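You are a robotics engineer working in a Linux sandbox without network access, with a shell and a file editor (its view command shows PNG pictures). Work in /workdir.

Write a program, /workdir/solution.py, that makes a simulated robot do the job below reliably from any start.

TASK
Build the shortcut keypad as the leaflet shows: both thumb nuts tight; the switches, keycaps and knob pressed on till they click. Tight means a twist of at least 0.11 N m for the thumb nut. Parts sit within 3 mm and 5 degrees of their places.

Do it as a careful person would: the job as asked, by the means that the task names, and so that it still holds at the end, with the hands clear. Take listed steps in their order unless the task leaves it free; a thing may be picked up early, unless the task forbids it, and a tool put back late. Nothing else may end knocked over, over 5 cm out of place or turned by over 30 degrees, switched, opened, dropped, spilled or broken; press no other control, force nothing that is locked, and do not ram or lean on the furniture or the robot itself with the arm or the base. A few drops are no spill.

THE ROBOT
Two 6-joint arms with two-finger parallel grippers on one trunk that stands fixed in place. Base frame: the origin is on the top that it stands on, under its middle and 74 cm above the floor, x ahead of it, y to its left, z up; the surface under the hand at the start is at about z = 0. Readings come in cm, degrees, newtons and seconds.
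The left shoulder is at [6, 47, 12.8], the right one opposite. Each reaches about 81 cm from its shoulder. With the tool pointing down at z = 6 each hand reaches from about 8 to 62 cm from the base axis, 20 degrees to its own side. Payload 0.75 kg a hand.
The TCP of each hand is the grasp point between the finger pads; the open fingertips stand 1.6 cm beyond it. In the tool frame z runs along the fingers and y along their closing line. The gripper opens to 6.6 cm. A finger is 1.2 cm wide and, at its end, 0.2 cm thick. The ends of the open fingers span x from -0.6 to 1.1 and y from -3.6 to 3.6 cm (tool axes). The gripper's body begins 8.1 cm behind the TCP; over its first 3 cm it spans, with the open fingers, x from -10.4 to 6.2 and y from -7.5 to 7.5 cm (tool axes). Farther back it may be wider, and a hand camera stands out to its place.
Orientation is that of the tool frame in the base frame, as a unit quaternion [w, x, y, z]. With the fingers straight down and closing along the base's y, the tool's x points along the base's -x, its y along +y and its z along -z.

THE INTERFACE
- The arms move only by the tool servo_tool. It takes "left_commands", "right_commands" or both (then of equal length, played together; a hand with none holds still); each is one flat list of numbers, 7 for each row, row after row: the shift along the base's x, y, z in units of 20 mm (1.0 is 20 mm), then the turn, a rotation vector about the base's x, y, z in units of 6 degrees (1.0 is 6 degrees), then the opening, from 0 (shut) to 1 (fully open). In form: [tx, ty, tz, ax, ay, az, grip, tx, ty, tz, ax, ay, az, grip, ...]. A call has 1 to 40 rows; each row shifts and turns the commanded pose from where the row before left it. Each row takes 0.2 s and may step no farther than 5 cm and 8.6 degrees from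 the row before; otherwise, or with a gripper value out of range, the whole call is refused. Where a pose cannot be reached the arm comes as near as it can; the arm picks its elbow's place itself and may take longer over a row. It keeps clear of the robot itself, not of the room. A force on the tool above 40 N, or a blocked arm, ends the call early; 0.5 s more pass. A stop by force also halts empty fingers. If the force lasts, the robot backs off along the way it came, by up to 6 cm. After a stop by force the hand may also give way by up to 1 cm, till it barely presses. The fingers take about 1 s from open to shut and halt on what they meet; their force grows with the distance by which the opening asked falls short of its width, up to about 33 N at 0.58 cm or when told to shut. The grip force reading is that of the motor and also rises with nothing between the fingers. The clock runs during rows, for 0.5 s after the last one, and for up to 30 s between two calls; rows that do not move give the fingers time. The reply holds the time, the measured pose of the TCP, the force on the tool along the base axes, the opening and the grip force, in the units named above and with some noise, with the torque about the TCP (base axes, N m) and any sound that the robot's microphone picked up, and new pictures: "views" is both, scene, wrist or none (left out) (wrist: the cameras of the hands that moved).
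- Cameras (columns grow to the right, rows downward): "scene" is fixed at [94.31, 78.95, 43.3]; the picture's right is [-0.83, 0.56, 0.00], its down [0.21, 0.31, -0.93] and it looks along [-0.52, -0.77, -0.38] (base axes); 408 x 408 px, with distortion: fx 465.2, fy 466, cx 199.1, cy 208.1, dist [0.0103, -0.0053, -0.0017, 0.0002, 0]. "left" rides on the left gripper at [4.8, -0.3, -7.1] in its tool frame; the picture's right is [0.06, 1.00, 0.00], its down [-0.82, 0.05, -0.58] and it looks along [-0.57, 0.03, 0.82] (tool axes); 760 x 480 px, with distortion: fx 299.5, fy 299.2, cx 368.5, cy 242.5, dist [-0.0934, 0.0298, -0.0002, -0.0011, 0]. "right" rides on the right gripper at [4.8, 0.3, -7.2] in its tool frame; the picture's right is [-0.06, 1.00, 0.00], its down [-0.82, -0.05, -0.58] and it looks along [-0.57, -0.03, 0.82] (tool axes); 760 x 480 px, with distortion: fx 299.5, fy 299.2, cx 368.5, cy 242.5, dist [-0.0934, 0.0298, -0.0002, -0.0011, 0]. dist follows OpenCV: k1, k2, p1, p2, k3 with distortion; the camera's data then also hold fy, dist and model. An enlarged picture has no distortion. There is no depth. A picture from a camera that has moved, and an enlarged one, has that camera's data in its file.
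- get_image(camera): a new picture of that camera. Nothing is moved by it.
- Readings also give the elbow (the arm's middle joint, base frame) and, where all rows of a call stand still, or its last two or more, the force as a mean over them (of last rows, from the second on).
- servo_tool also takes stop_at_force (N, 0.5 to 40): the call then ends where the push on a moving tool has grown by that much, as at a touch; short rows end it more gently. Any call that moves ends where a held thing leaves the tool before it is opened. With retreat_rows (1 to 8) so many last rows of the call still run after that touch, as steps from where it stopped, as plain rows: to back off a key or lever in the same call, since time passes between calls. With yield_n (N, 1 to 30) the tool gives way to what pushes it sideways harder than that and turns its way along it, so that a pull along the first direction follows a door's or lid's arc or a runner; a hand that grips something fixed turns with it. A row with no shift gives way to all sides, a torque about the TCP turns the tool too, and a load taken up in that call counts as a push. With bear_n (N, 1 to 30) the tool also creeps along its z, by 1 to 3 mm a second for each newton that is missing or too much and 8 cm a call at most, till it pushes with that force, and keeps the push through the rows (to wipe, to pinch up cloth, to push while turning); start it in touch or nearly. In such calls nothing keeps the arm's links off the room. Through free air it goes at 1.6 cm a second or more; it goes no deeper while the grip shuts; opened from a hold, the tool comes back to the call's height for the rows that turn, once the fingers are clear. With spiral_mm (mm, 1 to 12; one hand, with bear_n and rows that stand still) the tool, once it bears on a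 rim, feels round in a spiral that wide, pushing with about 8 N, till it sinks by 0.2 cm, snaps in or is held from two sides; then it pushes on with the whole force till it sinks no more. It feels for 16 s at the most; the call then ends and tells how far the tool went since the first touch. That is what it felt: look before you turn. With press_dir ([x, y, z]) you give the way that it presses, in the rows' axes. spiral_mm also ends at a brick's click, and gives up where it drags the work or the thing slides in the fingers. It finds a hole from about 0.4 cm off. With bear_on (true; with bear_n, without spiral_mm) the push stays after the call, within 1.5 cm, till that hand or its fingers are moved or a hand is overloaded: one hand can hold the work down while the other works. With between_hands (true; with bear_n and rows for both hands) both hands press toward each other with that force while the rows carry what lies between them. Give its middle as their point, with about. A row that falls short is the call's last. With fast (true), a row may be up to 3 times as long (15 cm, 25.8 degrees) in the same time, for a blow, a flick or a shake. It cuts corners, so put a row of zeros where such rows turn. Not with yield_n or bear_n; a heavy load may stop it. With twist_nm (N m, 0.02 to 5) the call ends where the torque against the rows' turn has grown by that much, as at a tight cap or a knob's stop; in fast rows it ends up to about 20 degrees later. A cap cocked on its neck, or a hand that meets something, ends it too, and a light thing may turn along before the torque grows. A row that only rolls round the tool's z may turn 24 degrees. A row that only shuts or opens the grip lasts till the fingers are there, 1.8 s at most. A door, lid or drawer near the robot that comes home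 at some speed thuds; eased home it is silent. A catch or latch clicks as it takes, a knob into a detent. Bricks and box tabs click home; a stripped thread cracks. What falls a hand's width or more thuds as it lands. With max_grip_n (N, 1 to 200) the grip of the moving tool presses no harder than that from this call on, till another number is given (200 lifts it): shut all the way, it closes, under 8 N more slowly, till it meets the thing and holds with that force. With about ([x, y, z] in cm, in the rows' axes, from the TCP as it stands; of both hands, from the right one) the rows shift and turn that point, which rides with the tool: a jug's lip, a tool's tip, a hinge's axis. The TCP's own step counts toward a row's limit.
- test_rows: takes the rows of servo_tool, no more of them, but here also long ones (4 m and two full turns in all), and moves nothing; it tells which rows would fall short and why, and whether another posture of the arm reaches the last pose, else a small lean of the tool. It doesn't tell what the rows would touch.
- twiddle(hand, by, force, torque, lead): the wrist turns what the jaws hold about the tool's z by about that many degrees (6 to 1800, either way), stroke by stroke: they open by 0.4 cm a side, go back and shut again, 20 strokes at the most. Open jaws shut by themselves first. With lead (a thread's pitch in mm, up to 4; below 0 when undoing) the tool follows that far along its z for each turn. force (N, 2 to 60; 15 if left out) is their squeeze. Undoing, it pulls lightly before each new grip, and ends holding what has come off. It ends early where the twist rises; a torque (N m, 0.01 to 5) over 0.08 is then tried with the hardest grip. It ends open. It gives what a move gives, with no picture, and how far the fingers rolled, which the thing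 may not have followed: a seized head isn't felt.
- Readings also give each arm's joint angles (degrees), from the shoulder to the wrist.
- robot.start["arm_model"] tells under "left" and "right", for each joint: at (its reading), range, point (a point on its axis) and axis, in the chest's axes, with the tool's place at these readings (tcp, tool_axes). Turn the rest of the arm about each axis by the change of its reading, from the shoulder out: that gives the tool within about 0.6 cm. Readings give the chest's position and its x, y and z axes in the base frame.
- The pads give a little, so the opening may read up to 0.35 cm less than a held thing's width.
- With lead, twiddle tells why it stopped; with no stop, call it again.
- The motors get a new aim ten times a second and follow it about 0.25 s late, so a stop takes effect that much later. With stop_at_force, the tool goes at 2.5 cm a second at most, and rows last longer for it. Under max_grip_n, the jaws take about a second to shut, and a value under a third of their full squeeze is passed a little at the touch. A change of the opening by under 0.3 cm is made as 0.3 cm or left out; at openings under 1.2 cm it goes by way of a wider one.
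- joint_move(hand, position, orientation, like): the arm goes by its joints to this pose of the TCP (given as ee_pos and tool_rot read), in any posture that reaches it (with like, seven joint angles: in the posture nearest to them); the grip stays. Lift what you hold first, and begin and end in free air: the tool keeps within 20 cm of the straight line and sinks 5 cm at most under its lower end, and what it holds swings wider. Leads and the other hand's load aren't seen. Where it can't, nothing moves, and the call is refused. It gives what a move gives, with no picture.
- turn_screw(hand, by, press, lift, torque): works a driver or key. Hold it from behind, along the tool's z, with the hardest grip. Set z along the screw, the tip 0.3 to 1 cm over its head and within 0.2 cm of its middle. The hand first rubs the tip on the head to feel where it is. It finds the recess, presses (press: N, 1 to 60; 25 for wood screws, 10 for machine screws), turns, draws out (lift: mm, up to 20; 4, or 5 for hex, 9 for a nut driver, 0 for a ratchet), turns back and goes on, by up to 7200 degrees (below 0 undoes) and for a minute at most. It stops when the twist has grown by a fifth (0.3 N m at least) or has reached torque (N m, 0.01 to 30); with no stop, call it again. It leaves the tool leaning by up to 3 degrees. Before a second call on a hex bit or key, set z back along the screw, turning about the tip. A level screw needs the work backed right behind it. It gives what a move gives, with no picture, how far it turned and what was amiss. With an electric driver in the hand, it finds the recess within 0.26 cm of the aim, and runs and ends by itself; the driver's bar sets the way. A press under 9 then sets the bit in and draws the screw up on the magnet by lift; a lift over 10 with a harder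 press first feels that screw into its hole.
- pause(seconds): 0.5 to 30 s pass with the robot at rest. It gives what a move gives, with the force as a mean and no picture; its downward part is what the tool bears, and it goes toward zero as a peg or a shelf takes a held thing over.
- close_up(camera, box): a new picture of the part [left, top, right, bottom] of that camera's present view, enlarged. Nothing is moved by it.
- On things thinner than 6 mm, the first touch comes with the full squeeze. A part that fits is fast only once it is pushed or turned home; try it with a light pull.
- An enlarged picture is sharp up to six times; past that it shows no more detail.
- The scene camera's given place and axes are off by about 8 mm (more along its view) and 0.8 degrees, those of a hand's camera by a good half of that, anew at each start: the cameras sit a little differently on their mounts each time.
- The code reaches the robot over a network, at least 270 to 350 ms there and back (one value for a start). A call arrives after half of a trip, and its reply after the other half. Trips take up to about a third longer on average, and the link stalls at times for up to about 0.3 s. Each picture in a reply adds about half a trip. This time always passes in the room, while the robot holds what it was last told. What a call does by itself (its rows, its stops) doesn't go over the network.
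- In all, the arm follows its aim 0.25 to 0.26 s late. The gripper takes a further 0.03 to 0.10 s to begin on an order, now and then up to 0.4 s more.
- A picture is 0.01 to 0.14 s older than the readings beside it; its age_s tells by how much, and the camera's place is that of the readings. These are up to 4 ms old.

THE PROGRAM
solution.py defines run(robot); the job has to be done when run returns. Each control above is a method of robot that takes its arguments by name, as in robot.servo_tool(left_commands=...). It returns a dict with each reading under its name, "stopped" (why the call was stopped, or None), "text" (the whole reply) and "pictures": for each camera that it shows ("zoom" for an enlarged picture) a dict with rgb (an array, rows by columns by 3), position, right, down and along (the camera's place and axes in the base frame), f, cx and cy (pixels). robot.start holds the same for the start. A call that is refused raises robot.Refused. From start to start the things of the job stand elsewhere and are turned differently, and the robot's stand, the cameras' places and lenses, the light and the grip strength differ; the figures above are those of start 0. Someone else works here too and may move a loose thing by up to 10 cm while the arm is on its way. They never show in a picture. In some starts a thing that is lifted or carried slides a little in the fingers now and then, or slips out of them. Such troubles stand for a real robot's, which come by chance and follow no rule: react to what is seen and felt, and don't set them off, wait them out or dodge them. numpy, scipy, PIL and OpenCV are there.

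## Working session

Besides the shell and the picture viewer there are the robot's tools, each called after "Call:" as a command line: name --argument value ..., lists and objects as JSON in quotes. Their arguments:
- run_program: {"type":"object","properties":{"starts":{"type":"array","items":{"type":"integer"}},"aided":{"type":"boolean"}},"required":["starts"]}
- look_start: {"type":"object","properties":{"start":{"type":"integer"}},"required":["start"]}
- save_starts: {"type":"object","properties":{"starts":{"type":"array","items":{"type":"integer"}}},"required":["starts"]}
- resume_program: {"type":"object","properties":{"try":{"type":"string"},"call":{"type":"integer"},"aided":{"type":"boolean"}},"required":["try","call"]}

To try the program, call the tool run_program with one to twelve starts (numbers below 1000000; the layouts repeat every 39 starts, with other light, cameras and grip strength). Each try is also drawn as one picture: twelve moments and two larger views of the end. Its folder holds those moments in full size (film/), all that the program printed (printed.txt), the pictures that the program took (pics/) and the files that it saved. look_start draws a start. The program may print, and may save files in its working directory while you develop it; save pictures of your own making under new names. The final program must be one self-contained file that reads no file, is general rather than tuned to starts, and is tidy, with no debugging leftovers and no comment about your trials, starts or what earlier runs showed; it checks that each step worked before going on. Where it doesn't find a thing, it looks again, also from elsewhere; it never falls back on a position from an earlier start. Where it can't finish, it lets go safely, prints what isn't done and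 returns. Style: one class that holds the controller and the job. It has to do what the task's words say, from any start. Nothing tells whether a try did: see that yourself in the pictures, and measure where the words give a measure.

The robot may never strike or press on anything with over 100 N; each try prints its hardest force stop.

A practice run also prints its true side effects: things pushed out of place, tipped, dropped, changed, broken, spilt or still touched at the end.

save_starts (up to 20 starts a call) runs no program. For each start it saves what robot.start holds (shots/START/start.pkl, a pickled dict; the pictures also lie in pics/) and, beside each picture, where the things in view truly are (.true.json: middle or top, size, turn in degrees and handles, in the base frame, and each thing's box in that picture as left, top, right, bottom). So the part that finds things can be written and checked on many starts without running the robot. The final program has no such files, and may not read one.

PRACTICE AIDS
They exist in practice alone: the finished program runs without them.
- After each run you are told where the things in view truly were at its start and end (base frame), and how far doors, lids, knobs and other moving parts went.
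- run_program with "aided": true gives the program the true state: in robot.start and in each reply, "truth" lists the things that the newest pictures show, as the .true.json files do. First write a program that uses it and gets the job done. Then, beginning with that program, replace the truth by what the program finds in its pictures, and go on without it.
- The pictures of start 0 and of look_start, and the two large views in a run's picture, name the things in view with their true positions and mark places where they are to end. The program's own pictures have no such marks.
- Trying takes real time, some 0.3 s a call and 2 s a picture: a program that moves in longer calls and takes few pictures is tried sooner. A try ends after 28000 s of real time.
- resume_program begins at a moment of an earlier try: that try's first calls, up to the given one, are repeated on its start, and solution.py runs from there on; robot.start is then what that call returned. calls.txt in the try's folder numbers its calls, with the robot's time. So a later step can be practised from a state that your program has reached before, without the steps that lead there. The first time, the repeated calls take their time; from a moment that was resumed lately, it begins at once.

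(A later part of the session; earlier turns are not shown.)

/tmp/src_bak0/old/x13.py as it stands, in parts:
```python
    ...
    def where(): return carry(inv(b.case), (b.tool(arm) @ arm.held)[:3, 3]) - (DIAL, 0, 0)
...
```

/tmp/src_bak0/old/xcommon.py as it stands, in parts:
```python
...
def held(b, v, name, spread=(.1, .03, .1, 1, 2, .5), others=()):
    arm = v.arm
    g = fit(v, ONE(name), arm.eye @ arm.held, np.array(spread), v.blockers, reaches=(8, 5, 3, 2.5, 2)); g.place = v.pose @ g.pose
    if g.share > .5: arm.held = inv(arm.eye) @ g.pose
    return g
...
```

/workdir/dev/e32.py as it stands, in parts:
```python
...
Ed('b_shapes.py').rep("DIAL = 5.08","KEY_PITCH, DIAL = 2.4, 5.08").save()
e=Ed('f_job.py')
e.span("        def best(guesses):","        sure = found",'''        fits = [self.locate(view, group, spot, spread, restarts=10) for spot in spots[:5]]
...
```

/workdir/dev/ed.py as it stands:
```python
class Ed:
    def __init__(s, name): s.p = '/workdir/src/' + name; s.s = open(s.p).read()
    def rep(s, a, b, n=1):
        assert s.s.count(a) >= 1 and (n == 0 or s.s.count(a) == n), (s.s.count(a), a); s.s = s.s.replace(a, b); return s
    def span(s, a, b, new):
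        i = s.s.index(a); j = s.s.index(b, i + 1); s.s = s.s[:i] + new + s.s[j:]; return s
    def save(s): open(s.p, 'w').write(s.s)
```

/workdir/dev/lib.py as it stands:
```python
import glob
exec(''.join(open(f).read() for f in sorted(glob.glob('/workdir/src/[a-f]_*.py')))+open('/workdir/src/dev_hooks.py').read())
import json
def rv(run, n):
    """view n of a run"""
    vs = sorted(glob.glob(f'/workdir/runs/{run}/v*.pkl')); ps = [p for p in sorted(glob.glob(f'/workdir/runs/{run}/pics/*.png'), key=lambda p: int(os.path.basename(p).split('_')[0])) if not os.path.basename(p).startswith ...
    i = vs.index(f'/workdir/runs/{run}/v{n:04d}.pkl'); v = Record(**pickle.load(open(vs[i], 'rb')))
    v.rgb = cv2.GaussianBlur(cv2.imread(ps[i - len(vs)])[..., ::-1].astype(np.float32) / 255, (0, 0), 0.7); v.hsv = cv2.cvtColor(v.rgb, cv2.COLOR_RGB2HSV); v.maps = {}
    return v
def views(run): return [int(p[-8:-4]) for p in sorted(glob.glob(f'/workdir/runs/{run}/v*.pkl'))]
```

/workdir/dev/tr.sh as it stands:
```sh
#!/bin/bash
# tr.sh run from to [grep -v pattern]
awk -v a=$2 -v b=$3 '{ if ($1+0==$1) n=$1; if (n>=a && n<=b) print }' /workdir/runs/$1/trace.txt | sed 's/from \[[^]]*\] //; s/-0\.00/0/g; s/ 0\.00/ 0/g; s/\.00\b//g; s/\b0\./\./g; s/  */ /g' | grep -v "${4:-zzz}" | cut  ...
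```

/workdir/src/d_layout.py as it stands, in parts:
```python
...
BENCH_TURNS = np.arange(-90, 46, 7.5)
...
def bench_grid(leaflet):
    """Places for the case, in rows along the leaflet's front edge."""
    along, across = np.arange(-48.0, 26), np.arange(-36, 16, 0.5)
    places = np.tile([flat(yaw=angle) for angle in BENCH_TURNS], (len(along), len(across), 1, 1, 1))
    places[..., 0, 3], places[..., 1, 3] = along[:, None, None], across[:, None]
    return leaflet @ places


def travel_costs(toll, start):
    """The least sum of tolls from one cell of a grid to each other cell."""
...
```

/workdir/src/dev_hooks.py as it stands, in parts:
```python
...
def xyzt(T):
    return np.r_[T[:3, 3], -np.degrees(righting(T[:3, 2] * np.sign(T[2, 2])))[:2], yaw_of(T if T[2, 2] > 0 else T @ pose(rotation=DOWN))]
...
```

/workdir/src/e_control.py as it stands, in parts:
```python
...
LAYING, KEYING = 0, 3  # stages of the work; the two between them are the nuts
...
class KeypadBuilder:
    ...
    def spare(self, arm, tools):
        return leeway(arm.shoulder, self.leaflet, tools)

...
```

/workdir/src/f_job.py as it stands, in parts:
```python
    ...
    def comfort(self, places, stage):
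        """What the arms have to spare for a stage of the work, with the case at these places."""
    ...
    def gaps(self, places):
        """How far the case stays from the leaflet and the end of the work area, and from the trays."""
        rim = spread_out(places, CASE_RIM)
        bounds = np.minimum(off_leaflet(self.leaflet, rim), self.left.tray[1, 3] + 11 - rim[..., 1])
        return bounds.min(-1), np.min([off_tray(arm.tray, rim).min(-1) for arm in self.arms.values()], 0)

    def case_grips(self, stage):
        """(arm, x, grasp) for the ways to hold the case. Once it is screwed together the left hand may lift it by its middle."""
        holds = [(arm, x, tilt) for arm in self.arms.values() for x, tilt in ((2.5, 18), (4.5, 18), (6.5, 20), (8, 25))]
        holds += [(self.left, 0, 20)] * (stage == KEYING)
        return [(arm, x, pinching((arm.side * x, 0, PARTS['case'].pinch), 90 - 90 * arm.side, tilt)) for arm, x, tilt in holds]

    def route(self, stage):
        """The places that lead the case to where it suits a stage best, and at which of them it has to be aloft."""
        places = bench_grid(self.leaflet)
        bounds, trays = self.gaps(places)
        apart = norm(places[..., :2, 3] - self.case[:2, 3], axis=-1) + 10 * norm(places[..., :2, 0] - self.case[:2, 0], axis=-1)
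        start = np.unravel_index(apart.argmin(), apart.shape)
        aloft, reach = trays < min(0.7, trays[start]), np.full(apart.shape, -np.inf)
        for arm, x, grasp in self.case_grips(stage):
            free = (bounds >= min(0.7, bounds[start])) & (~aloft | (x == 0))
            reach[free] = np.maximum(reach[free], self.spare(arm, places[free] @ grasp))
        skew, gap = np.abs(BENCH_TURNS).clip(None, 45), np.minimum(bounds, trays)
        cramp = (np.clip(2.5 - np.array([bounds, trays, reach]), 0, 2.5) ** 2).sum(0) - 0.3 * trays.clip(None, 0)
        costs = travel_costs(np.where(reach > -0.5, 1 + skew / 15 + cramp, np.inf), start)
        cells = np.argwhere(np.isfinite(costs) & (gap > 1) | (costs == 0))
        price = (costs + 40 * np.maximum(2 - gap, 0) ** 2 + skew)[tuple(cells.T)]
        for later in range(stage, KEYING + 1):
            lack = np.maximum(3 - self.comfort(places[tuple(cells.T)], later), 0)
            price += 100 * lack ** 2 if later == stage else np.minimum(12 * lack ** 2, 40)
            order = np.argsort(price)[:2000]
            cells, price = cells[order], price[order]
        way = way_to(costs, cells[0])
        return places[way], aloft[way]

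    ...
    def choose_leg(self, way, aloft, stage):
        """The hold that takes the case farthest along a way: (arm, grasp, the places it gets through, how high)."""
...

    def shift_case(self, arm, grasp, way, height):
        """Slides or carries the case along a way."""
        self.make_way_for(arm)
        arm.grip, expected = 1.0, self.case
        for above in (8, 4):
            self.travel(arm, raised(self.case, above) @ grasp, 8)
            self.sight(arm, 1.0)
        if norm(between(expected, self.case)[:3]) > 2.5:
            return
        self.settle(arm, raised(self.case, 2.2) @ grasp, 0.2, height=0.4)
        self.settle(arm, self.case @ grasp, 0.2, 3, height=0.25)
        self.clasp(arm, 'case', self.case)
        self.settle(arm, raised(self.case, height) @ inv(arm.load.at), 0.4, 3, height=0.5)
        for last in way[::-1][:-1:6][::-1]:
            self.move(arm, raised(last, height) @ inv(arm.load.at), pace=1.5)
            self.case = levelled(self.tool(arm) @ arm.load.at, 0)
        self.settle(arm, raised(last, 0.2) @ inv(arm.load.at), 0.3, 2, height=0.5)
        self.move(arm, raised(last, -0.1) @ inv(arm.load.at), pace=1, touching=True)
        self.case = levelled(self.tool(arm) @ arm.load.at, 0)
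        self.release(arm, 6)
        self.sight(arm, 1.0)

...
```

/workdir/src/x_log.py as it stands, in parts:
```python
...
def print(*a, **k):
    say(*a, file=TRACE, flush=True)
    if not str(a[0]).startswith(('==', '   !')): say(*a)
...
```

```bash
cd /workdir; grep -h -o "Setback.*" runs/029_*/trace.txt runs/03*/trace.txt | cut -c1-110 | sed 's/row [0-9]*/row/' | sort | uniq -c | sort -rn; grep -c "left the tool" runs/02[3-9]*/trace.txt runs/03*/trace.txt | grep -v ':0'; echo; grep -H "> mv" runs/03*/trace.txt | grep "load z" | awk '{s=$0; sub(/.*err \[/,"",s); split(s,a," "); if (a[3]<-0.6) print $1,$2,a[3],$NF}' | sed 's/runs.//; s/.trace.txt://' | tr '\n' ';'
```

```text
     22 Setback with the thumb nut: the case is not where it was expected.
     12 Setback with the thumb nut: the thumb nut does not get tight.
      8 Setback with the key switch: there is no room to work on the case.
      7 Setback with the thumb nut: the fingers missed the thumb nut.
      6 Setback with the brass weight: the fingers missed the brass weight.
      4 Setback with the yellow keycap: no loose yellow keycap is to be seen.
      4 Setback with the thumb nut: the thumb nut is not where it was expected.
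      4 Setback with the thumb nut: the thumb nut has not caught on its stud.
      3 Setback with the knob: the case is nowhere to be seen.
      3 Setback with the key switch: the key switch is not where it was expected.
      3 Setback with the brass weight: no loose brass weight is to be seen.
      3 Setback with the board: the case is nowhere to be seen.
      2 Setback with the yellow keycap: the yellow keycap is not where it was expected.
      2 Setback with the thumb nut: the thumb nut is not down on the plate.
      2 Setback with the switch plate: the switch plate is not in its place.
      2 Setback with the knob: no loose knob is to be seen.
      2 Setback with the brass weight: the right hand was stopped (stopped in row (right hand): the held thing left 
      1 Setback with the yellow keycap: the yellow keycap slipped out of the fingers.
      1 Setback with the yellow keycap: the left hand was stopped (stopped in row (left hand): the held thing left 
      1 Setback with the yellow keycap: the fingers missed the yellow keycap.
      1 Setback with the thumb nut: the thumb nut does not go onto its seat.
      1 Setback with the switch plate: the right hand was stopped (stopped in row (right hand): the held thing left 
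      1 Setback with the knob: the knob does not go onto its seat.
      1 Setback with the brass weight: the brass weight is not where it was expected.
      1 Setback with the brass weight: the brass weight is not in its place.
      1 Setback with the board: the fingers missed the board.
      1 Setback with the board: the board is not in its place.
runs/026_start4/trace.txt:2
runs/030_start35/trace.txt:4
runs/031_start16/trace.txt:2
runs/031_start4/trace.txt:2

030_start0 47 -0.76 4.32;030_start0 146 -0.70 4.78;030_start0 148 -0.63 2.87;030_start0 209 -0.79 4.20;030_start13 29 -0.67 4.32;030_start13 127 -0.95 4.04;030_start13 326 -0.72 4.22;030_start13 350 -0.83 5.94;030_start13 373 -1.00 5.69;030_start13 395 -0.74 6.01;030_start13 417 -1.15 5.55;030_start13 440 -1.05 5.64;030_start16 128 -0.65 4.35;030_start16 377 -1.23 5.52;030_start16 400 -1.33 5.43;030_start16 423 -1.29 5.39;030_start16 447 -1.19 5.62;030_start35 150 -0.81 4.32;030_start35 302 -0.68 4.29;030_start35 761 -0.72 4.18;030_start4 28 -1.04 3.95;030_start4 103 -0.67 3.52;030_start4 152 -0.75 4.20;031_start13 27 -0.70 4.27;031_start13 119 -0.84 4.06;031_start13 264 -0.66 6.16;031_start13 519 -0.71 4.27;031_start13 546 -0.67 4.38;031_start13 636 -0.64 4.25;031_start13 719 -0.74 4.29;031_start14 126 -1.31 3.66;031_start14 267 -0.93 3.93;031_start14 447 -0.64 4.39;031_start14 541 -0.81 4.18;031_start14 687 -0.91 4.01;031_start16 40 -0.72 4.13;031_start16 145 -1.00 4.06;031_start16 289 -0.97 4.03;031_start16 307 -0.66 6.05;031_start2 117 -1.34 3.59;031_start2 311 -0.76 4.09;031_start20 45 -0.86 4.21;031_start20 122 -1.05 3.94;031_start20 310 -0.65 6.23;031_start20 494 -0.86 4.17;031_start20 546 -0.90 3.97;031_start20 596 -0.66 4.40;031_start20 686 -0.81 4.21;031_start27 140 -0.94 4.03;031_start3 28 -0.76 4.17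;031_start3 283 -0.70 3.49;031_start4 28 -1.21 3.88;031_start4 79 -0.66 4.83;031_start4 138 -1.09 3.91;031_start4 283 -0.93 4.09;031_start4 303 -0.80 6.03;031_start4 567 -0.94 4.01;031_start4 599 -0.67 4.24;031_start4 636 -1.03 3.94;031_start4 692 -0.90 3.99;031_start5 91 -0.62 4.87;031_start5 245 -0.75 4.26;031_start6 46 -0.86 4.01;031_start7 25 -0.81 4.24;031_start7 122 -0.91 3.99;
```

```bash
cd /workdir; W=170 dev/tr.sh 031_start16 74 100 "share .[0-5]\|level" | cut -c1-170 | head -40; W=170 dev/tr.sh 031_start16 418 434 "level" | head -30
```

```text
 74 177.1 > mv r [41.27 -7.13 7.80 16.71 .39 -87.70] err [.03 -.01 -.05 -.01 .03 -.24] F [3.3, 3.0, .0] sp 6.7
 75 177.1 . fit case [41.29 -6.33 -.02 -.02 0 92.12] share .98 n 303 true [41.3, -6.3, 1.6] 92.0 0 d [-.01 -.03]
 75 177.1 . fit board [41.28 -6.34 1.70 .22 .06 92.07] share .95 n 190 true [41.2, -6.3, 2.3] 92.0 0 d [.08 -.04]
 75 177.1 is_seated right board [0 0 0 0 0 0] 1.60 -> True
== state 75 before plate 2 t 177.1
 75 177.1 bring_case 0
 75 177.1 lay_in plate
 75 177.1 find_part right plate
 76 182.9 > mv r [51.94 -33.70 16.39 20 0 -90] err [-.10 -.07 .25 -.07 -.04 .12] F [.7, 1.1, .6] sp 7.8
 77 182.9 . fit tray [51.83 -35.92 .01 -.16 .12 99.56] share .92 n 155 true [52.0, -35.9, .7] 100.0 0 d [-.17 -.02]
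 77 182.9 . fit plate [45.62 -36.93 1.22 -.08 .77 99.50] share .96 n 189 true [45.7, -36.9, 1.5] 100.0 0 d [-.08 -.03]
 77 182.9 . fit plate [45.25 -34.39 1.41 -.05 .10 99.53] share .60 n 120 true [45.7, -36.9, 1.5] 100.0 0 d [-.45 2.51]
 77 182.9 spot_part view plate [51.87 -35.87 1.20] 22 -> [45.61 -36.94 1.20 0 0 99.50]
 77 182.9 choose_grasp right plate [45.61 -36.94 1.20 0 0 99.50] ([45.29 -6.18 5.50 0 0 92.12],[37.29 -6.48 5.50 0 0 92.12]) -> [-.73 0 1.06 0 -15 180]
 77 182.9 pick right plate [45.61 -36.94 1.20 0 0 99.50] [-.73 0 1.06 0 -15 180]
 78 189.1 > mv r [45.73 -37.66 7.26 14.79 2.48 -80.50] err [.10 -.12 .41 .07 -.66 -.03] F [.5, -.1, -1.0] sp 16.2
 79 189.1 . fit plate [45.69 -36.90 1.13 .08 -.11 99.31] share .99 n 271 true [45.7, -36.9, 1.5] 100.0 0 d [-.01 0]
 79 189.1 . fit plate [45.67 -36.91 1.20 .01 -.04 99.31] share .99 n 271 true [45.7, -36.9, 1.5] 100.0 0 d [-.03 -.01]
 80 192.2 > mv r [45.79 -37.64 4.26 14.80 2.43 -80.69] err [-.10 -.01 .04 .12 -.05 .05] F [-5.7, -.7, -1.5] sp 17.1
 81 192.2 . fit plate [45.67 -36.91 1.17 .04 -.02 99.28] share .99 n 301 true [45.7, -36.9, 1.5] 100.0 0 d [-.03 -.01]
 81 192.2 . fit plate [45.66 -36.92 1.20 0 -.04 99.28] share .99 n 301 true [45.7, -36.9, 1.5] 100.0 0 d [-.04 -.02]
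 82 194.8 > st r [45.78 -37.64 3.66 14.80 2.42 -80.72] True (.3 .0 -.6 -.0) F [3.0, -.7, -.5] sp 17.2
 83 196.8 > st r [45.78 -37.64 2.26 14.80 2.42 -80.72] True (.3 -.1 .2 -.0) F [-3.2, -.6, -2.5] sp 17.5
 84 198.8 clasp plate 5.31 F [3.9, .0, .5]
 ! 85 servo_tool 201.1 stopped in row 6 (right hand): the held thing left the tool; the commanded pose is now the measured one {'stopped in row 6 (right hand)': 'the held
Setback with the switch plate: the right hand was stopped (stopped in row 6 (right hand): the held thing left the tool; the commanded pose is now the measured one).
 85 201.1 recover
 85 201.1 release right 2
 87 205.3 > mv r [45.68 -37.55 8.67 14.89 2.26 -80.63] err [.44 .04 .22 .22 -.97 .03] F [3.7, -.1, .2] sp 15.9
 88 207.3 > mv r [46.12 -37.51 10 15.11 1.32 -80.46] err [-.05 0 .09 .10 -.24 -.03] F [1.5, .2, .3] sp 15.3
 88 207.3 bring_case 0
 88 207.3 lay_in plate
 88 207.3 find_part right plate
 89 210.7 > mv r [45.55 -34.65 16.39 20 0 -90] err [.14 .02 .05 .05 .09 -.19] F [5.5, .0, 1.5] sp 13.5
 90 210.7 . fit plate [45.65 -36.84 1.26 -.01 .03 99.21] share .98 n 208 true [45.6, -36.8, 1.5] 99.0 0 d [.05 -.04]
 90 210.7 spot_part view plate [45.55 -36.79 1.80] 15 -> [45.65 -36.85 1.20 0 0 99.21]
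 90 210.7 choose_grasp right plate [45.65 -36.85 1.20 0 0 99.21] ([45.29 -6.18 5.50 0 0 92.12],[37.29 -6.48 5.50 0 0 92.12]) -> [-.73 0 1.06 0 -15 180]
 90 210.7 pick right plate [45.65 -36.85 1.20 0 0 99.21] [-.73 0 1.06 0 -15 180]
 91 216.4 > mv r [45.76 -37.57 7.26 14.81 2.40 -80.79] err [-.12 -.03 -.05 -.10 .02 -.24] F [-.1, -.1, -.8] sp 16.2
 92 216.4 . fit plate [45.62 -36.82 1.24 .03 .02 99.13] share .99 n 275 true [45.6, -36.8, 1.5] 99.0 0 d [.02 -.02]
 418 859.8 > st r [40.30 -13.86 4.32 17.99 -.72 -92.29] True (.8 .6 1.3 -.1) F [.5, 1.1, -.2] sp 7.7
 419 862.0 > st r [40.30 -13.86 2.12 17.99 -.72 -92.29] True (-1.2 .2 .2 .1) F [-1.8, -.3, -.1] sp 6.2
 420 863.6 clasp case 5.36 F [.0, -.3, .5]
 420 863.6 > st r [40.21 -13.89 2.44 17.90 -.74 -92.04] True F [.0, -.3, .5] sp 6.3
 421 866.5 > mv r [39.08 -7.14 2.44 17.43 -4.14 -103.04] err [.02 -.25 -.28 -.30 .14 -.07] F [2.8, 1.7, -1.3] sp 2.8 load z 0
 421 866.5 > st r [39.08 -7.14 2.34 17.43 -4.14 -103.04] True F [2.8, 1.7, -1.3] sp 2.8
 422 868.5 > mv r [39.08 -7.14 2.04 17.43 -4.14 -103.04] err [.04 -.14 .12 -.32 -.01 -.09] F [-7.6, -9.3, 2.0] sp 2.5 load z 0
 422 868.5 release right 6
 424 872.5 > mv r [39.19 -7.04 8.20 17.76 -4.28 -103.13] err [.01 0 -.07 0 -.02 .16] F [1.1, .8, .8] sp 5.3
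 425 872.5 . fit case+plate+jaws [39.94 -4.05 -.01 -.05 .04 76.15] share 1 n 236 true [39.9, -3.9, 1.6] 77.0 0 d [.04 -.15]
Setback with the key switch: there is no room to work on the case.
 425 872.5 recover
 426 876.7 > mv r [39.20 -7.04 10 17.82 -4.29 -102.96] err [.04 .08 -.06 .01 .15 .11] F [6.0, 6.4, 1.0] sp 5.4
 426 876.7 bring_case 3
Setback with the key switch: there is no room to work on the case.
 426 876.7 recover
 427 880.1 > mv r [39.24 -6.96 10 17.83 -4.12 -102.87] err [-.02 .03 .17 .14 -.18 -.02] F [-.6, -.4, -2.1] sp 5.4
 427 880.1 bring_case 3
Setback with the key switch: there is no room to work on the case.
 427 880.1 recover
 428 883.5 > mv r [39.22 -6.93 10.17 17.97 -4.30 -102.87] err [-.05 -.03 .04 -.07 .09 .01] F [-.7, -2.3, -2.7] sp 5.4
 428 883.5 bring_case 3
Setback with the key switch: there is no room to work on the case.
 428 883.5 recover
 429 886.9 > mv r [39.17 -6.96 10.21 17.90 -4.21 -102.87] err [.01 .02 .07 0 0 0] F [.3, .9, -2.2] sp 5.4
 429 886.9 bring_case 3
Setback with the key switch: there is no room to work on the case.
 429 886.9 recover
 430 890.3 > mv r [39.18 -6.94 10.28 17.90 -4.21 -102.87] err [-.01 0 .04 0 0 0] F [.8, .0, -1.8] sp 5.4
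 430 890.3 bring_case 3
```

```bash
cd /workdir; cat src/d_layout.py; cat > dev/t43.py <<'E'
from lib import *
import sys
run=sys.argv[1]; n,d=pickle.load(open(sorted(glob.glob(f'/workdir/runs/{run}/state*.pkl'))[-1],'rb'))
b=KeypadBuilder.__new__(KeypadBuilder); vars(b).update(d); st=int(sys.argv[2])
print('case',xyzt(b.case),'leaflet',xyzt(b.leaflet),'trays',xyzt(b.left.tray),xyzt(b.right.tray),'comfort',b.comfort(b.case,st),'gaps',b.gaps(b.case))
way,aloft=b.route(st); print(len(way),aloft.sum(),'end',xyzt(way[-1]),b.comfort(way[-1],st))
for w,a in list(zip(way,aloft))[::3]: print(xyzt(w)[[0,1,5]],a,np.round(b.gaps(w),1),np.round([b.spare(arm,w@g) for arm,x,g in b.case_grips(st)],1))
leg=b.choose_leg(way,aloft,st); print(leg and (leg[0].name,xyzt(leg[1]),len(leg[2]),leg[3]))
E
cd dev; python3 t43.py 031_start16 3; grep -n "shift_case\|bring_case" ../runs/031_start16/trace.txt | head -12
```

```text
# ---------------------------------------------------------------- room on the bench (for one pose or arrays of them)

REACH = 59.3
HAND_BALLS = np.array([(0.3, 3.4, 1.3, 0.5), (0.3, -3.4, 1.3, 0.5), (0, 3.5, -4, 2.5), (0, -3.5, -4, 2.5), (0, 5.5, -10, 2.5),
                       (0, -5.5, -10, 2.5), (-8, 0, -10, 3.2), (4.5, 0, -9.5, 2.8), (0, 0, -HAND_LENGTH, 4)])
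BENCH_TURNS = np.arange(-90, 46, 7.5)
CASE_RIM = np.array([(x, y, 0) for x in np.linspace(-10.2, 10.2, 13) for y in (-2.7, 2.7)])


def spread_out(frames, points):
    return points @ np.swapaxes(frames[..., :3, :3], -1, -2) + frames[..., None, :3, 3]


def off_leaflet(leaflet, points):
    """How far points lie outside the leaflet, whose frame is at the left end of its front edge."""
    x, y, z = np.moveaxis(carry(inv(leaflet), points), -1, 0)
    outside = np.stack([np.abs(x + 21) - 21, np.maximum(0.454 * z - 0.891 * y, np.maximum(z - 26.5, y - 19.3))])
    return norm(np.maximum(outside, 0), axis=0) + np.minimum(outside.max(0), 0)


def off_tray(tray, points):
    outside = np.abs(carry(inv(tray), points)[..., :2]) - (10.8, 9.8)
    return norm(np.maximum(outside, 0), axis=-1) + np.minimum(outside.max(-1), 0) - 1.2


def leeway(shoulder, leaflet, tools):
    """What an arm has to spare at these tool poses: the least of its reach, its wrist's roll and its gap to the leaflet."""
    balls = spread_out(tools, HAND_BALLS[:, :3])
    wrist = balls[..., -1, :] - shoulder
    waist, rise, _ = arm_angles(wrist)
    outward = UPPER_ARM[0] * np.cos(rise) + UPPER_ARM[2] * np.sin(rise)
    elbow = np.stack([outward * np.cos(waist), outward * np.sin(waist),
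                      UPPER_ARM[2] * np.cos(rise) - UPPER_ARM[0] * np.sin(rise)], -1)
    links = shoulder + np.concatenate([np.linspace(0.6 * elbow, elbow, 3, axis=-2), np.linspace(elbow, wrist, 6, axis=-2)], -2)
    roll = wrap(np.degrees(np.arctan2(-tools[..., 0, 1], tools[..., 1, 1]) - waist))
    gap = np.minimum(off_leaflet(leaflet, links).min(-1) - 3.5, (off_leaflet(leaflet, balls) - HAND_BALLS[:, 3]).min(-1))
    return np.min([REACH - norm(wrist, axis=-1), (ROLL_LIMIT - np.abs(roll)) / 3, 1.5 * gap], 0)


def bench_grid(leaflet):
    """Places for the case, in rows along the leaflet's front edge."""
    along, across = np.arange(-48.0, 26), np.arange(-36, 16, 0.5)
    places = np.tile([flat(yaw=angle) for angle in BENCH_TURNS], (len(along), len(across), 1, 1, 1))
    places[..., 0, 3], places[..., 1, 3] = along[:, None, None], across[:, None]
    return leaflet @ places


def travel_costs(toll, start):
    """The least sum of tolls from one cell of a grid to each other cell."""
    costs = np.full(toll.shape, np.inf)
    costs[start] = 0
    while True:
        better = np.minimum(costs, minimum_filter(costs, 3, mode='nearest') + toll)
        if (better == costs).all():
            return costs
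        costs = better


def way_to(costs, cell):
    """The cells from the start of travel_costs to a cell, as straight as the costs allow."""
    cells, origin = [np.array(cell)], np.argwhere(costs == 0)[0]
    while costs[tuple(cells[-1])] > 0:
        near = np.clip(cells[-1] + list(product((-1, 0, 1), repeat=3)), 0, np.array(costs.shape) - 1)
        cells.append(near[np.argmin(costs[tuple(near.T)] + 0.02 * norm(near - origin, axis=1))])
    return tuple(np.transpose(cells[::-1]))


case [39.94 -4.04  0.   -0.   -0.   76.15] leaflet [37.1   8.06  0.   -0.   -0.   76.72] trays [51.5  18.83  0.   -0.   -0.   89.63] [ 51.87 -35.87   0.    -0.    -0.    99.56] comfort -5.055009896187834 gaps (np.float64(2.445896887378587), np.float64(1.2480864077668017))
52 46 end [ 28.21  20.43   0.    -0.    -0.   -13.28] 2.9999999999999947
[39.93 -3.91 76.72] False [2.5 1.3] [2.7 2.7 2.7 2.7 2.7 2.7 2.7 2.7 2.5]
[41.59 -1.22 76.72] True [ 3.4 -1.2] [4.1 4.1 4.1 4.1 4.1 4.1 4.1 4.  3.4]
[42.77  1.59 76.72] True [ 3.8 -4. ] [4.7 4.7 5.2 6.5 2.6 3.7 4.7 4.7 4.6]
[42.    4.85 76.72] True [ 2.5 -6.5] [2.8 4.5 7.  9.1 0.7 1.7 2.7 2.7 2.7]
[42.69  7.77 76.72] True [ 2.5 -7.2] [ 5.7  8.4 11.2 12.3 -0.9  0.2  1.5  2.7  3.1]
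[42.89 10.8  84.22] True [ 2.5 -6.1] [ 8.8 11.6 14.4 15.7 -4.3 -1.6  0.3  2.   5.5]
[42.12 14.07 91.72] True [ 2.4 -4.4] [12.2 14.4 15.5 16.9 -5.1 -4.5 -2.4  0.4  8.7]
[42.81 16.99 76.72] True [ 0.7 -6.5] [14.3 14.8 15.3 15.8 -6.7 -6.3 -5.8 -2.2 13.9]
[41.58 18.31 54.22] True [ 0.8 -7.2] [12.4 12.  11.5 10.7 -9.2 -9.3 -9.5 -7.3 12.7]
[40.35 19.62 31.72] True [ 2.5 -8.5] [ 10.6   9.6   8.2   6.4 -11.7 -12.2 -12.4 -12.1  11.5]
[38.66 19.   24.22] True [ 2.6 -8.6] [ 10.8   9.6   8.    6.  -12.7 -11.9 -11.9 -11.5  11.8]
[36.51 16.42  1.72] True [ 2.8 -6.3] [  7.6   6.9   4.8   2.3 -11.8 -11.8  -9.4  -6.8   5.4]
[34.82 15.79 -5.78] True [ 3.  -4.7] [  4.4   5.9   4.8   2.1 -11.9 -10.4  -7.5  -6.7   2.4]
[33.59 17.11  1.72] True [ 2.8 -3.4] [  5.7   7.6   7.6   5.1 -11.2  -9.   -6.9  -5.5   4.1]
[32.13 17.45  1.72] True [ 2.8 -1.9] [ 5.1  6.7  8.8  6.5 -9.5 -7.5 -6.3 -5.6  4. ]
[30.67 17.8   1.72] True [ 2.8 -0.5] [ 4.9  6.   7.8  7.9 -7.8 -7.  -6.4 -5.8  3.1]
[28.98 17.17 -5.78] False [3.  1.1] [ 1.6  2.8  3.8  5.3 -7.7 -7.5 -7.4 -7.3 -0.4]
[ 28.21  20.43 -13.28] False [4.4 1.8] [  3.1   4.    5.9   6.4 -12.  -12.1 -12.3 -12.7   3. ]
None
48:  15   48.8  bring_case 0
49:  15   48.8   shift_case right [-3.31 0.00 2.12 -0.00 -18.00 180.00] (17, 4, 4) 0.30
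108:  50  124.9  bring_case 0
160:  75  177.1  bring_case 0
191:  88  207.3  bring_case 0
240: 122  275.4  bring_case 1
241: 122  275.4   shift_case right [-3.31 0.00 2.12 -0.00 -18.00 180.00] (6, 4, 4) 0.30
422: 266  538.2  bring_case 2
423: 266  538.2   shift_case right [-3.31 0.00 2.12 -0.00 -18.00 180.00] (6, 4, 4) 0.30
620: 413  842.8  bring_case 3
621: 413  842.8   shift_case right [-3.31 0.00 2.12 -0.00 -18.00 180.00] (7, 4, 4) 0.30
642: 426  876.7  bring_case 3
```

```bash
cd /workdir; cat dev/plan5.py
```

```text
from lib import *
from lay2 import layout,R2,drawlay,px,box
import sys
def mk(L):
    s=KeypadBuilder.__new__(KeypadBuilder)
    s.left=Record(name='left',side=1,shoulder=np.array([6,47,12.8]),tray=flat(*L['B'][:2],0,L['B'][2]))
    s.right=Record(name='right',side=-1,shoulder=np.array([6,-47,12.8]),tray=flat(*L['A'][:2],0,L['A'][2]))
    s.arms=dict(left=s.left,right=s.right); s.mounted=[]
    lf=L['leaf']; s.leaflet=flat(*(lf[:2]+R2(lf[2])@[21,-9.65]),0,lf[2]); s.case=flat(*L['case'][:2],0,L['case'][2])
    return s
ims=[]
for n in map(int,sys.argv[2:]):
    L=layout(n); p=mk(L); im=drawlay(L,n); out=f'{n:2d}'; t0=time.time()
    def shift(arm,g,way,h):
        global out
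        b,t=p.gaps(way); sp=p.spare(arm,way@g)
        out+=f' {arm.name[0]}{abs(carry(g,UP*1.6)[0]):.0f}{"^"*(h>1)}:{len(way)} sp{sp[0]:.1f},{sp.min():.1f} g{min(b.min(),t[1:].min()):.1f}'; p.case=way[-1]
        cv2.polylines(im,[px(way[:,:2,3])],False,(0,120,255))
    p.shift_case=shift
    for stage,col in enumerate(((255,0,0),(0,200,0),(0,100,100),(0,0,255))):
        out+=' |'
        try: p.bring_case(stage)
        except RuntimeError as e: out+=str(e)
        out+=f' c{p.comfort(p.case,stage):.1f}'
        if stage in (1,2):
            for st in STUDS[stage-1:stage]:
                _,a,x=max(p.nut_options(p.case,st),key=lambda o:o[0]); out+=f' {a.name[0]}{p.stroke_for(a,st)[1]:.0f}'+('' if x is None else f'@{x}')
        cv2.polylines(im,[px(box(np.r_[p.case[:2,3],yaw_of(p.case)],20.4,5.4))],True,col)
    print(out,'%.0fs'%(time.time()-t0),flush=True); cv2.imwrite(f'/tmp/lay{n:02d}.png',im)
```

```bash
cd /workdir/dev; (python3 plan5.py a $(seq 0 2 38) > /tmp/old_a.txt & python3 plan5.py a $(seq 1 2 38) > /tmp/old_b.txt; wait); cp ../src/f_job.py /tmp/f_job_old.py; cp ../src/d_layout.py /tmp/d_layout_old.py; python3 - <<'E'
from ed import Ed
e=Ed('d_layout.py')
i=e.s.index('def travel_costs')
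e.s=e.s[:i]+'''def travel_costs(tolls, fees, start):
    """For each hold and each cell of a grid: the least sum of tolls for the cells passed and fees for the holds taken."""
    costs = np.full(tolls.shape, np.inf)
    while True:
        resting = costs.min(0)
        resting[start] = 0
        better = np.minimum(resting + fees, minimum_filter(costs, (1, 3, 3, 3), mode='nearest') + tolls)
        if (better == costs).all():
            return costs
        costs = better


def first_leg(costs, fees, start, goal):
    """Traces the cheapest way back from a goal. Gives its first hold and the cells passed with that."""
    resting, cells, hold = costs.min(0), [goal], None
    while cells[-1] != start:
        here = cells[-1]
        if hold is None or costs[hold][here] >= resting[here] + fees[hold][here]:
            hold, cells = np.argmin([layer[here] for layer in costs]), [here]
        near = np.clip(np.add(here, list(product((-1, 0, 1), repeat=3))), 0, np.array(resting.shape) - 1)
        cells.append(tuple(near[np.argmin(costs[hold][tuple(near.T)] + 0.02 * norm(near - start, axis=1))]))
    return hold, tuple(np.transpose(cells[::-1]))


'''
e.save()
e=Ed('f_job.py')
e.span('    def route(self','    def shift_case(self','''    def route(self, stage, least):
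        """The first leg of the way to where the case suits a stage best, or None if it gains too little comfort there.

        A leg is an arm, its grasp, the places that the case passes, and how high it is held.
        """
        places, holds = bench_grid(self.leaflet), self.case_grips(stage)
        bounds, trays = self.gaps(places)
        apart = norm(places[..., :2, 3] - self.case[:2, 3], axis=-1) + 10 * norm(places[..., :2, 0] - self.case[:2, 0], axis=-1)
        start = np.unravel_index(apart.argmin(), apart.shape)
        aloft, reach = trays < min(0.7, trays[start]), np.full((len(holds), *apart.shape), -np.inf)
        for layer, (arm, x, grasp) in zip(reach, holds):
            free = (bounds >= min(0.7, bounds[start])) & (~aloft | (x == 0))
            layer[free] = self.spare(arm, places[free] @ grasp)
        skew, gap = np.abs(BENCH_TURNS).clip(None, 45), np.minimum(bounds, trays)
        cramp = sum(np.clip(2.5 - room, 0, 2.5) ** 2 for room in (bounds, trays, reach)) - 0.3 * trays.clip(None, 0)
        barred = np.where(reach > -0.5, 0, np.inf)
        fees = barred + 60 * np.maximum(1.2 - reach, 0) + np.reshape([25 + x for _, x, _ in holds], (-1, 1, 1, 1))
        costs = travel_costs(barred + 1 + skew / 15 + cramp, fees, start)
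        cells = np.argwhere(np.isfinite(costs.min(0)) & (gap > 1) & (apart > apart[start]))
        price = (costs.min(0) + 40 * np.maximum(2 - gap, 0) ** 2 + skew)[tuple(cells.T)]
        for later in range(stage, KEYING + 1):
            lack = np.maximum(3 - self.comfort(places[tuple(cells.T)], later), 0)
            price += 100 * lack ** 2 if later == stage else np.minimum(12 * lack ** 2, 40)
            order = np.argsort(price)[:2000]
            cells, price = cells[order], price[order]
        if not len(cells) or self.comfort(places[tuple(cells[0])], stage) < least:
            return None
        hold, way = first_leg(costs, fees, start, tuple(cells[0]))
        arm, _, grasp = holds[hold]
        return arm, grasp, places[way], 3.5 if aloft[way].any() else 0.3

    def bring_case(self, stage):
        """Moves the case till the arms can do this stage of the work on it with ease."""
        enough = 0.5 if stage == self.stage else 2.2
        for _ in range(5):
            now = self.comfort(self.case, stage)
            leg = self.route(stage, now + 0.7) if now < enough else None
            if leg is None:
                break
            self.shift_case(*leg)
        if self.comfort(self.case, stage) < -0.5:
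            raise RuntimeError('there is no room to work on the case')
        self.stage = stage

''').save()
E
sed -i 's/s.mounted=\[\]/s.mounted=[]; s.stage=None/' plan5.py
(python3 plan5.py a $(seq 0 2 38) > /tmp/new_a.txt & python3 plan5.py a $(seq 1 2 38) > /tmp/new_b.txt; wait); sort -n /tmp/new_[ab].txt | sed 's/ sp/ /g' | cut -c1-200; wc -l /tmp/old_?.txt
```

```text
 0 | l3:19 2.2,2.2 g1.6 c3.0 | c3.5 l300 | l3:16 2.9,2.9 g2.5 c3.2 l260 | c3.5 4s
 1 | c3.0 | c3.0 l300 | l3:23 3.9,3.9 g2.1 c3.4 r300 | c3.1 2s
 2 | r3:25 2.8,2.8 g2.5 c3.0 | c3.5 l300 | c2.3 r300@-1.8 | l0:11 3.1,2.1 g1.8 c2.9 4s
 3 | c2.9 | r3:35 6.6,2.1 g1.9 c3.0 l260 | c2.9 r220 | c2.9 3s
 4 | c3.2 | r3:23 7.4,3.4 g2.5 c3.2 l260 | c3.0 r250@0.6 | l0^:60 2.9,2.4 g-9.7 c3.4 5s
 5 | l3:25 4.4,3.3 g2.6 c3.0 | c3.5 l300 | c3.4 r300 | l0:2 6.1,5.4 g2.6 c3.1 4s
 6 | r7:26 1.2,1.2 g3.1 c3.1 | c2.8 l300 | l3:5 4.0,2.7 g2.5 c2.9 r250@0.6 | l0:14 1.6,1.6 g1.2 c2.8 7s
 7 | c2.4 | r3:27 7.2,2.7 g2.0 c3.5 l240 | c3.4 r240 | c3.0 2s
 8 | c2.7 | r3:29 6.3,2.7 g1.8 c3.5 l240 | c3.4 r240 | c2.7 3s
 9 | l8:31 3.5,3.2 g2.7 c3.5 | c3.5 l300 | c2.9 r300@-1.8 | l0:11 3.7,3.7 g3.1 c3.1 4s
10 | l3:24 6.5,5.4 g1.9 c3.2 | c3.5 l300 | l3:6 5.4,2.7 g2.5 c3.3 r240 | c2.6 4s
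11 | r3:25 3.0,3.0 g2.5 c3.0 | c3.5 l300 | c2.8 r300@-1.8 | l0:11 3.3,3.3 g2.4 c3.1 4s
12 | l5:26 1.3,1.3 g1.8 c2.4 | c3.5 l300 | c2.5 r300 | l0:6 6.7,4.0 g1.9 c2.9 5s
13 | c3.2 | r3:25 5.4,4.1 g2.2 c3.2 l300 | c3.0 r300@0.6 | l0^:61 2.6,2.4 g-9.9 c1.5 9s
14 | r5:25 1.9,1.9 g2.5 c3.5 | c3.5 l300 | c2.9 r300@-1.8 | l0^:62 2.5,2.0 g-9.8 c2.0 8s
15 | l3:21 4.1,4.1 g2.5 c2.6 | c3.5 l300 | c3.4 r300 | c2.3 2s
16 | r3:4 4.2,4.2 g4.0 c3.2 | r3:22 7.2,2.1 g1.7 c2.6 l250 | c1.4 r230@-1.8 | l0^:54 2.1,2.1 g-9.9 c3.0 11s
17 | l3:24 2.9,2.4 g2.3 c3.2 | c3.5 l300 | c2.7 r300@-4.2 | l0:7 5.2,2.1 g2.0 c2.8 5s
18 | l3:29 1.2,1.2 g2.1 c3.1 | c3.5 l300 | c3.4 r300 | c3.1 2s
19 | r3:27 5.0,4.5 g2.3 c3.0 | c2.9 l300 | r3:6 5.4,2.7 g2.5 c3.0 r250@3.0 | r8:20 2.7,1.7 g1.0 c2.8 7s
20 | r3:23 4.5,4.5 g2.4 c3.1 | c3.1 l300 | l3:5 4.2,2.7 g2.5 c2.9 r250@-1.8 | l0^:54 2.7,2.7 g-8.9 c3.5 6s
21 | r3:16 4.1,4.1 g2.7 c3.5 | c2.8 l300 | c3.0 r300@0.6 | l0:18 2.5,2.1 g1.8 c2.9 5s
22 | r3:28 5.0,3.9 g2.3 c3.2 | c3.5 l300 | c2.8 r300@-4.2 | l0:8 5.1,5.1 g2.8 c3.1 4s
23 | r3:22 5.6,5.6 g2.1 c3.5 | c3.5 l300 | c2.9 r300@-1.8 | l0:9 4.0,3.4 g1.8 c3.1 5s
24 | c3.2 | r3:29 6.7,2.7 g2.0 c3.5 l240 | c3.4 r250 | c3.0 2s
25 | l3:22 7.2,4.7 g2.3 c3.0 | c3.5 l300 | c2.2 r300@-4.2 | l0:9 3.5,3.4 g2.3 c3.1 4s
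26 | r3:24 3.7,3.1 g2.6 c3.2 | c3.5 l300 | l3:15 5.3,2.7 g2.5 c3.0 l230 | c3.5 4s
27 | l3:30 2.0,2.0 g2.5 c3.0 | c3.5 l300 | c3.4 r300 | c3.1 2s
28 | l3:22 4.0,4.0 g1.2 c1.5 | c3.5 l300 | c2.8 r240 | l0:3 5.6,4.7 g2.0 c3.0 6s
29 | r8:26 1.3,1.3 g2.3 c2.8 | c3.5 l300 | c3.4 r300 | c3.0 2s
30 | r3:25 2.6,2.6 g2.1 c3.5 | c3.5 l300 | c2.8 r300@-1.8 | l0:14 3.4,2.9 g2.0 c3.1 5s
31 | c2.4 | r8:36 7.6,0.0 g1.6 c3.5 l230 | c2.5 l220 | c3.2 2s
32 | l7:24 2.4,2.4 g2.6 c2.9 | c3.5 l300 | c3.4 r270 | c2.3 2s
33 | r3:28 6.0,3.2 g2.1 c2.6 | c3.5 l300 | c3.4 r300 | c2.9 2s
34 | l3:30 2.4,2.4 g1.9 c3.1 | c3.5 l300 | c3.4 r300 | c3.0 2s
35 | r3:19 3.1,3.1 g2.2 c3.1 | c2.5 l300 | l3:24 1.9,1.8 g1.8 c3.5 l300 | c2.7 4s
36 | r3:23 4.6,4.6 g2.1 c3.5 | c3.5 l300 | c2.8 r300@-1.8 | l0:13 3.4,2.7 g2.0 c3.0 5s
37 | r3:20 4.9,4.3 g2.4 c3.2 | c3.5 l300 | c2.8 r300@-1.8 | l0:13 3.4,2.7 g1.8 c3.1 4s
38 | c3.2 | r3:25 5.7,4.1 g2.2 c3.0 l300 | c3.0 r300@0.6 | l0:15 2.7,2.1 g1.4 c2.9 4s
0 /tmp/old_a.txt
0 /tmp/old_b.txt
0 totalTraceback (most recent call last):
Traceback (most recent call last):
  File "/workdir/dev/plan5.py", line 22, in <module>
    try: p.bring_case(stage)
         ~~~~~~~~~~~~^^^^^^^
  File "<string>", line 1106, in bring_case
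  File "/workdir/dev/plan5.py", line 22, in <module>
    try: p.bring_case(stage)
         ~~~~~~~~~~~~^^^^^^^
AttributeError: 'KeypadBuilder' object has no attribute 'stage'. Did you mean: 'spare'?
  File "<string>", line 1106, in bring_case
AttributeError: 'KeypadBuilder' object has no attribute 'stage'. Did you mean: 'spare'?
```

```bash
cd /workdir; grep -n "== state" runs/031_start8/trace.txt | sed -n '10,13p'; a=$(grep "before yellow" runs/031_start8/trace.txt | awk '{print $3}'); b=$(grep "before green" runs/031_start8/trace.txt | awk '{print $3}'); W=150 dev/tr.sh 031_start8 $((a+12)) $b "level\|share .[0-5]" | cut -c1-150
```

```text
847:== state 608 before red 9 t 1188.6
906:== state 648 before yellow 10 t 1263.7
979:== state 706 before green 11 t 1376.0
1033:== state 746 before blue 12 t 1453.6
 660 1287.5 > st l [41.92 13.25 2.40 -11.87 1.79 81.43] True (1.4 -.6 -.4 -.1) (.8 .2 2.0 -.2) (-.6 1.1 -1.5 .1) (-.4 .4 -.5 .1) F [-2.6, 2.8, -1.4] s
 661 1288.9 clasp yellow 1.73 F [-3.8, 2.8, -.4]
 662 1291.5 > mv l [41.92 13.25 6.90 -11.87 1.79 81.43] err [-.02 -.02 .03 -.25 -.02 -.02] F [4.9, -3.6, .3] sp 10.3 load z 5.13
 663 1291.5 . held yellow True share .79 n 275 moved [.01 .01 .01 -.37 1.23 .26] at [41.79 12.54 5.13 -1.63 -.48 81.65] true [41.9, 12.9, 5.5] 82.0 0 
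 664 1295.8 > mv l [32.50 -.95 7.82 -10.71 .54 90.66] err [-.03 .08 .07 -.05 .05 .22] F [-2.3, 4.8, -1.4] sp 5.5 load z 6.07
 665 1295.8 . held yellow True share 1 n 96 moved [-.01 -.01 .01 .06 .11 .04] at [32.46 -1.53 6.09 -.16 .10 91.09] true [32.5, -1.2, 6.5] 91.0 2 d [-.
 665 1295.8 . fit case+plate+jaws [32.46 1.30 .02 -.76 -.09 90.72] share .98 n 110 true [32.5, 1.8, 1.6] 91.0 0 d [-.04 -.50]
 666 1298.6 > mv l [32.50 -.94 6.21 -10.60 .52 90.51] err [.01 -.07 -.04 .10 .16 -.02] F [-6.0, 8.3, -2.5] sp 5.5 load z 4.36
 667 1298.6 . held yellow True share .97 n 92 moved [0 0 .02 0 -.08 -.02] at [32.49 -1.66 4.39 .18 .16 90.68] true [32.6, -1.3, 4.9] 91.0 1 d [-.11 -.
 667 1298.6 . fit case+plate+jaws [32.46 1.37 -.01 -.15 .01 90.68] share .96 n 105 true [32.5, 1.8, 1.6] 91.0 0 d [-.04 -.43]
 667 1298.6 lower_on left [-3 0 0 0 0 0]
 671 1307.3 > st l [32.51 -.96 5.49 -10.67 .52 90.48] True (-.9 .5 -.8 -.1) (-.4 1.3 -.7 .2) (-.3 -.6 .4 -.2) (.2 .4 -.5 .0) F [-1.4, 1.2, -2.0] sp 5.
 672 1309.3 > mv l [32.51 -.96 4.64 -10.67 .52 90.48] err [.03 .05 .30 -.16 0 .19] F [2.2, -2.6, 13.2] sp 4.9 load z 3.16
 673 1311.3 > mv l [32.51 -.96 4.77 -10.67 .52 90.48] err [.04 .03 .19 -.15 -.02 -.05] F [-6.7, 12.9, 2.8] sp 5.0 load z 3.18
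 674 1313.3 > mv l [32.51 -.96 4.47 -10.67 .52 90.48] err [.05 .02 .48 -.15 -.02 -.05] F [-7.4, 12.9, 6.9] sp 4.8 load z 3.17
 675 1315.3 > mv l [32.51 -.96 4.17 -10.67 .52 90.48] err [.05 .01 .77 -.15 -.02 -.05] F [-1.0, 3.5, 12.1] sp 4.6 load z 3.16
 675 1315.3 release left 2.50
 677 1319.9 > mv l [32.51 -.99 7.49 -10.83 .67 90.50] err [0 -.08 -.26 -.16 -.01 -.16] F [5.7, -6.5, 1.3] sp 5.6
 677 1319.9 press_with_tips left view -3 [.66 0 1.83 0 12 0]
 679 1323.6 > mv l [32.49 -1.30 7.22 -12 -.14 90.68] err [.01 -.03 -.08 -.04 -.07 .26] F [.0, .0, -2.0] sp 5.4
 680 1323.6 . fit case+plate+jaws [32.46 .82 .03 .07 .06 90.68] share .86 n 57 true [32.6, 1.8, 1.6] 91.0 0 d [-.14 -.98]
 683 1331.5 > st l [32.50 -1.88 6.52 -12 -.14 90.68] True (1.1 .2 1.1 .3) (.2 .9 -.7 .1) (-.4 -.4 -.1 .1) F [-2.8, 4.1, -1.5] sp 5.3
 684 1333.8 > mv l [32.50 -1.88 5.42 -12 -.14 90.68] err [.06 -.17 .40 -.44 .01 .01] F [1.4, -4.2, 9.7] sp 5.3
 685 1335.8 > mv l [32.50 -1.88 5.17 -12 -.14 90.68] err [.05 -.24 .62 -.76 -.13 .19] F [4.1, -5.8, 14.7] sp 5.3
 686 1337.8 > mv l [32.50 -1.88 4.92 -12 -.14 90.68] err [.08 -.27 .87 -.84 -.23 .04] F [1.4, -5.6, 12.3] sp 5.1
 687 1340.1 > mv l [32.50 -1.88 4.67 -12 -.14 90.68] err [.11 -.33 1.11 -1.26 -.48 -.01] F [.9, -1.2, 14.9] sp 4.9
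 688 1342.3 > mv l [32.50 -1.88 4.42 -12 -.14 90.68] err [.11 -.31 1.37 -1.42 -.45 .23] F [-4.6, 7.1, 12.3] sp 4.8
 689 1344.5 > mv l [32.50 -1.88 4.17 -12 -.14 90.68] err [.12 -.40 1.58 -1.75 -.65 -.07] F [-.6, 2.9, 16.1] sp 4.6
 690 1346.9 > mv l [32.50 -1.88 3.92 -12 -.14 90.68] err [.13 -.43 1.82 -1.84 -.72 .02] F [-.4, 3.2, 17.6] sp 4.4
 691 1349.3 > mv l [32.50 -1.88 8.22 -12 -.14 90.68] err [.03 -.11 .23 -.28 -.13 .18] F [4.9, -7.8, 1.6] sp 5.2
 691 1349.3 press_with_tips left view -3 [.66 0 1.83 0 12 0]
 693 1352.6 > mv l [32.50 -1.88 7.22 -12 -.14 90.68] err [-.11 .14 -.20 .46 .25 -.03] F [-2.4, 4.9, -3.4] sp 5.3
 694 1352.6 . fit case+plate+jaws [32.54 .74 -.02 .02 0 90.73] share .90 n 54 true [32.6, 1.8, 1.6] 91.0 0 d [-.06 -1.06]
 695 1356.5 > st l [32.57 -1.95 6.52 -12 -.15 90.73] True (-.7 .0 .3 .0) F [.2, 1.0, -.8] sp 5.3
 696 1358.7 > mv l [32.57 -1.95 5.42 -12 -.15 90.73] err [.04 -.23 .40 -.46 -.15 -.03] F [1.6, -3.7, 10.2] sp 5.3
 697 1360.7 > mv l [32.57 -1.95 5.17 -12 -.15 90.73] err [.09 -.33 .62 -.96 -.31 .08] F [1.1, -2.9, 10.9] sp 5.3
 698 1362.7 > mv l [32.57 -1.95 4.92 -12 -.15 90.73] err [.11 -.36 .86 -1.04 -.24 -.09] F [1.4, -4.8, 14.7] sp 5.2
 699 1365.0 > mv l [32.57 -1.95 4.67 -12 -.15 90.73] err [.12 -.43 1.07 -1.52 -.56 -.05] F [3.5, -5.7, 16.0] sp 5.0
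 700 1367.2 > mv l [32.57 -1.95 4.42 -12 -.15 90.73] err [.14 -.43 1.22 -1.45 -.47 .02] F [-4.5, 5.8, 10.4] sp 4.9
 701 1369.5 > mv l [32.57 -1.95 4.17 -12 -.15 90.73] err [.15 -.44 1.47 -1.68 -.54 .11] F [2.2, -2.4, 18.5] sp 4.7
 702 1371.7 > mv l [32.57 -1.95 3.92 -12 -.15 90.73] err [.15 -.44 1.71 -1.77 -.62 .20] F [-2.3, 5.0, 16.8] sp 4.5
 703 1374.0 > mv l [32.57 -1.95 8.22 -12 -.15 90.73] err [-.03 -.03 .19 -.30 -.14 .13] F [-4.5, 6.4, -3.2] sp 5.1
 704 1376.0 > mv l [32.54 -1.98 9.91 -12.30 -.32 90.84] err [0 -.03 .04 .08 .06 -.17] F [1.2, -1.3, -.1] sp 4.7
 705 1376.0 . fit case+plate+jaws [32.52 1.40 .02 -.01 .02 90.95] share .94 n 85 true [32.6, 1.8, 1.6] 91.0 0 d [-.08 -.40]
 706 1376.0 . fit yellow [32.56 -1.43 3.15 1 -.33 90.98] share .89 n 64 true [32.6, -1.3, 3.6] 91.0 0 d [-.04 -.13]
 706 1376.0 is_seated left yellow [-3 0 0 0 0 0] 2.98 -> True
The yellow keycap is pressed home firmly, but no click was heard.
== state 706 before green 11 t 1376.0
 706 1376.0 bring_case 3
 706 1376.0 press_on green -.60
 706 1376.0 find_part left green
```

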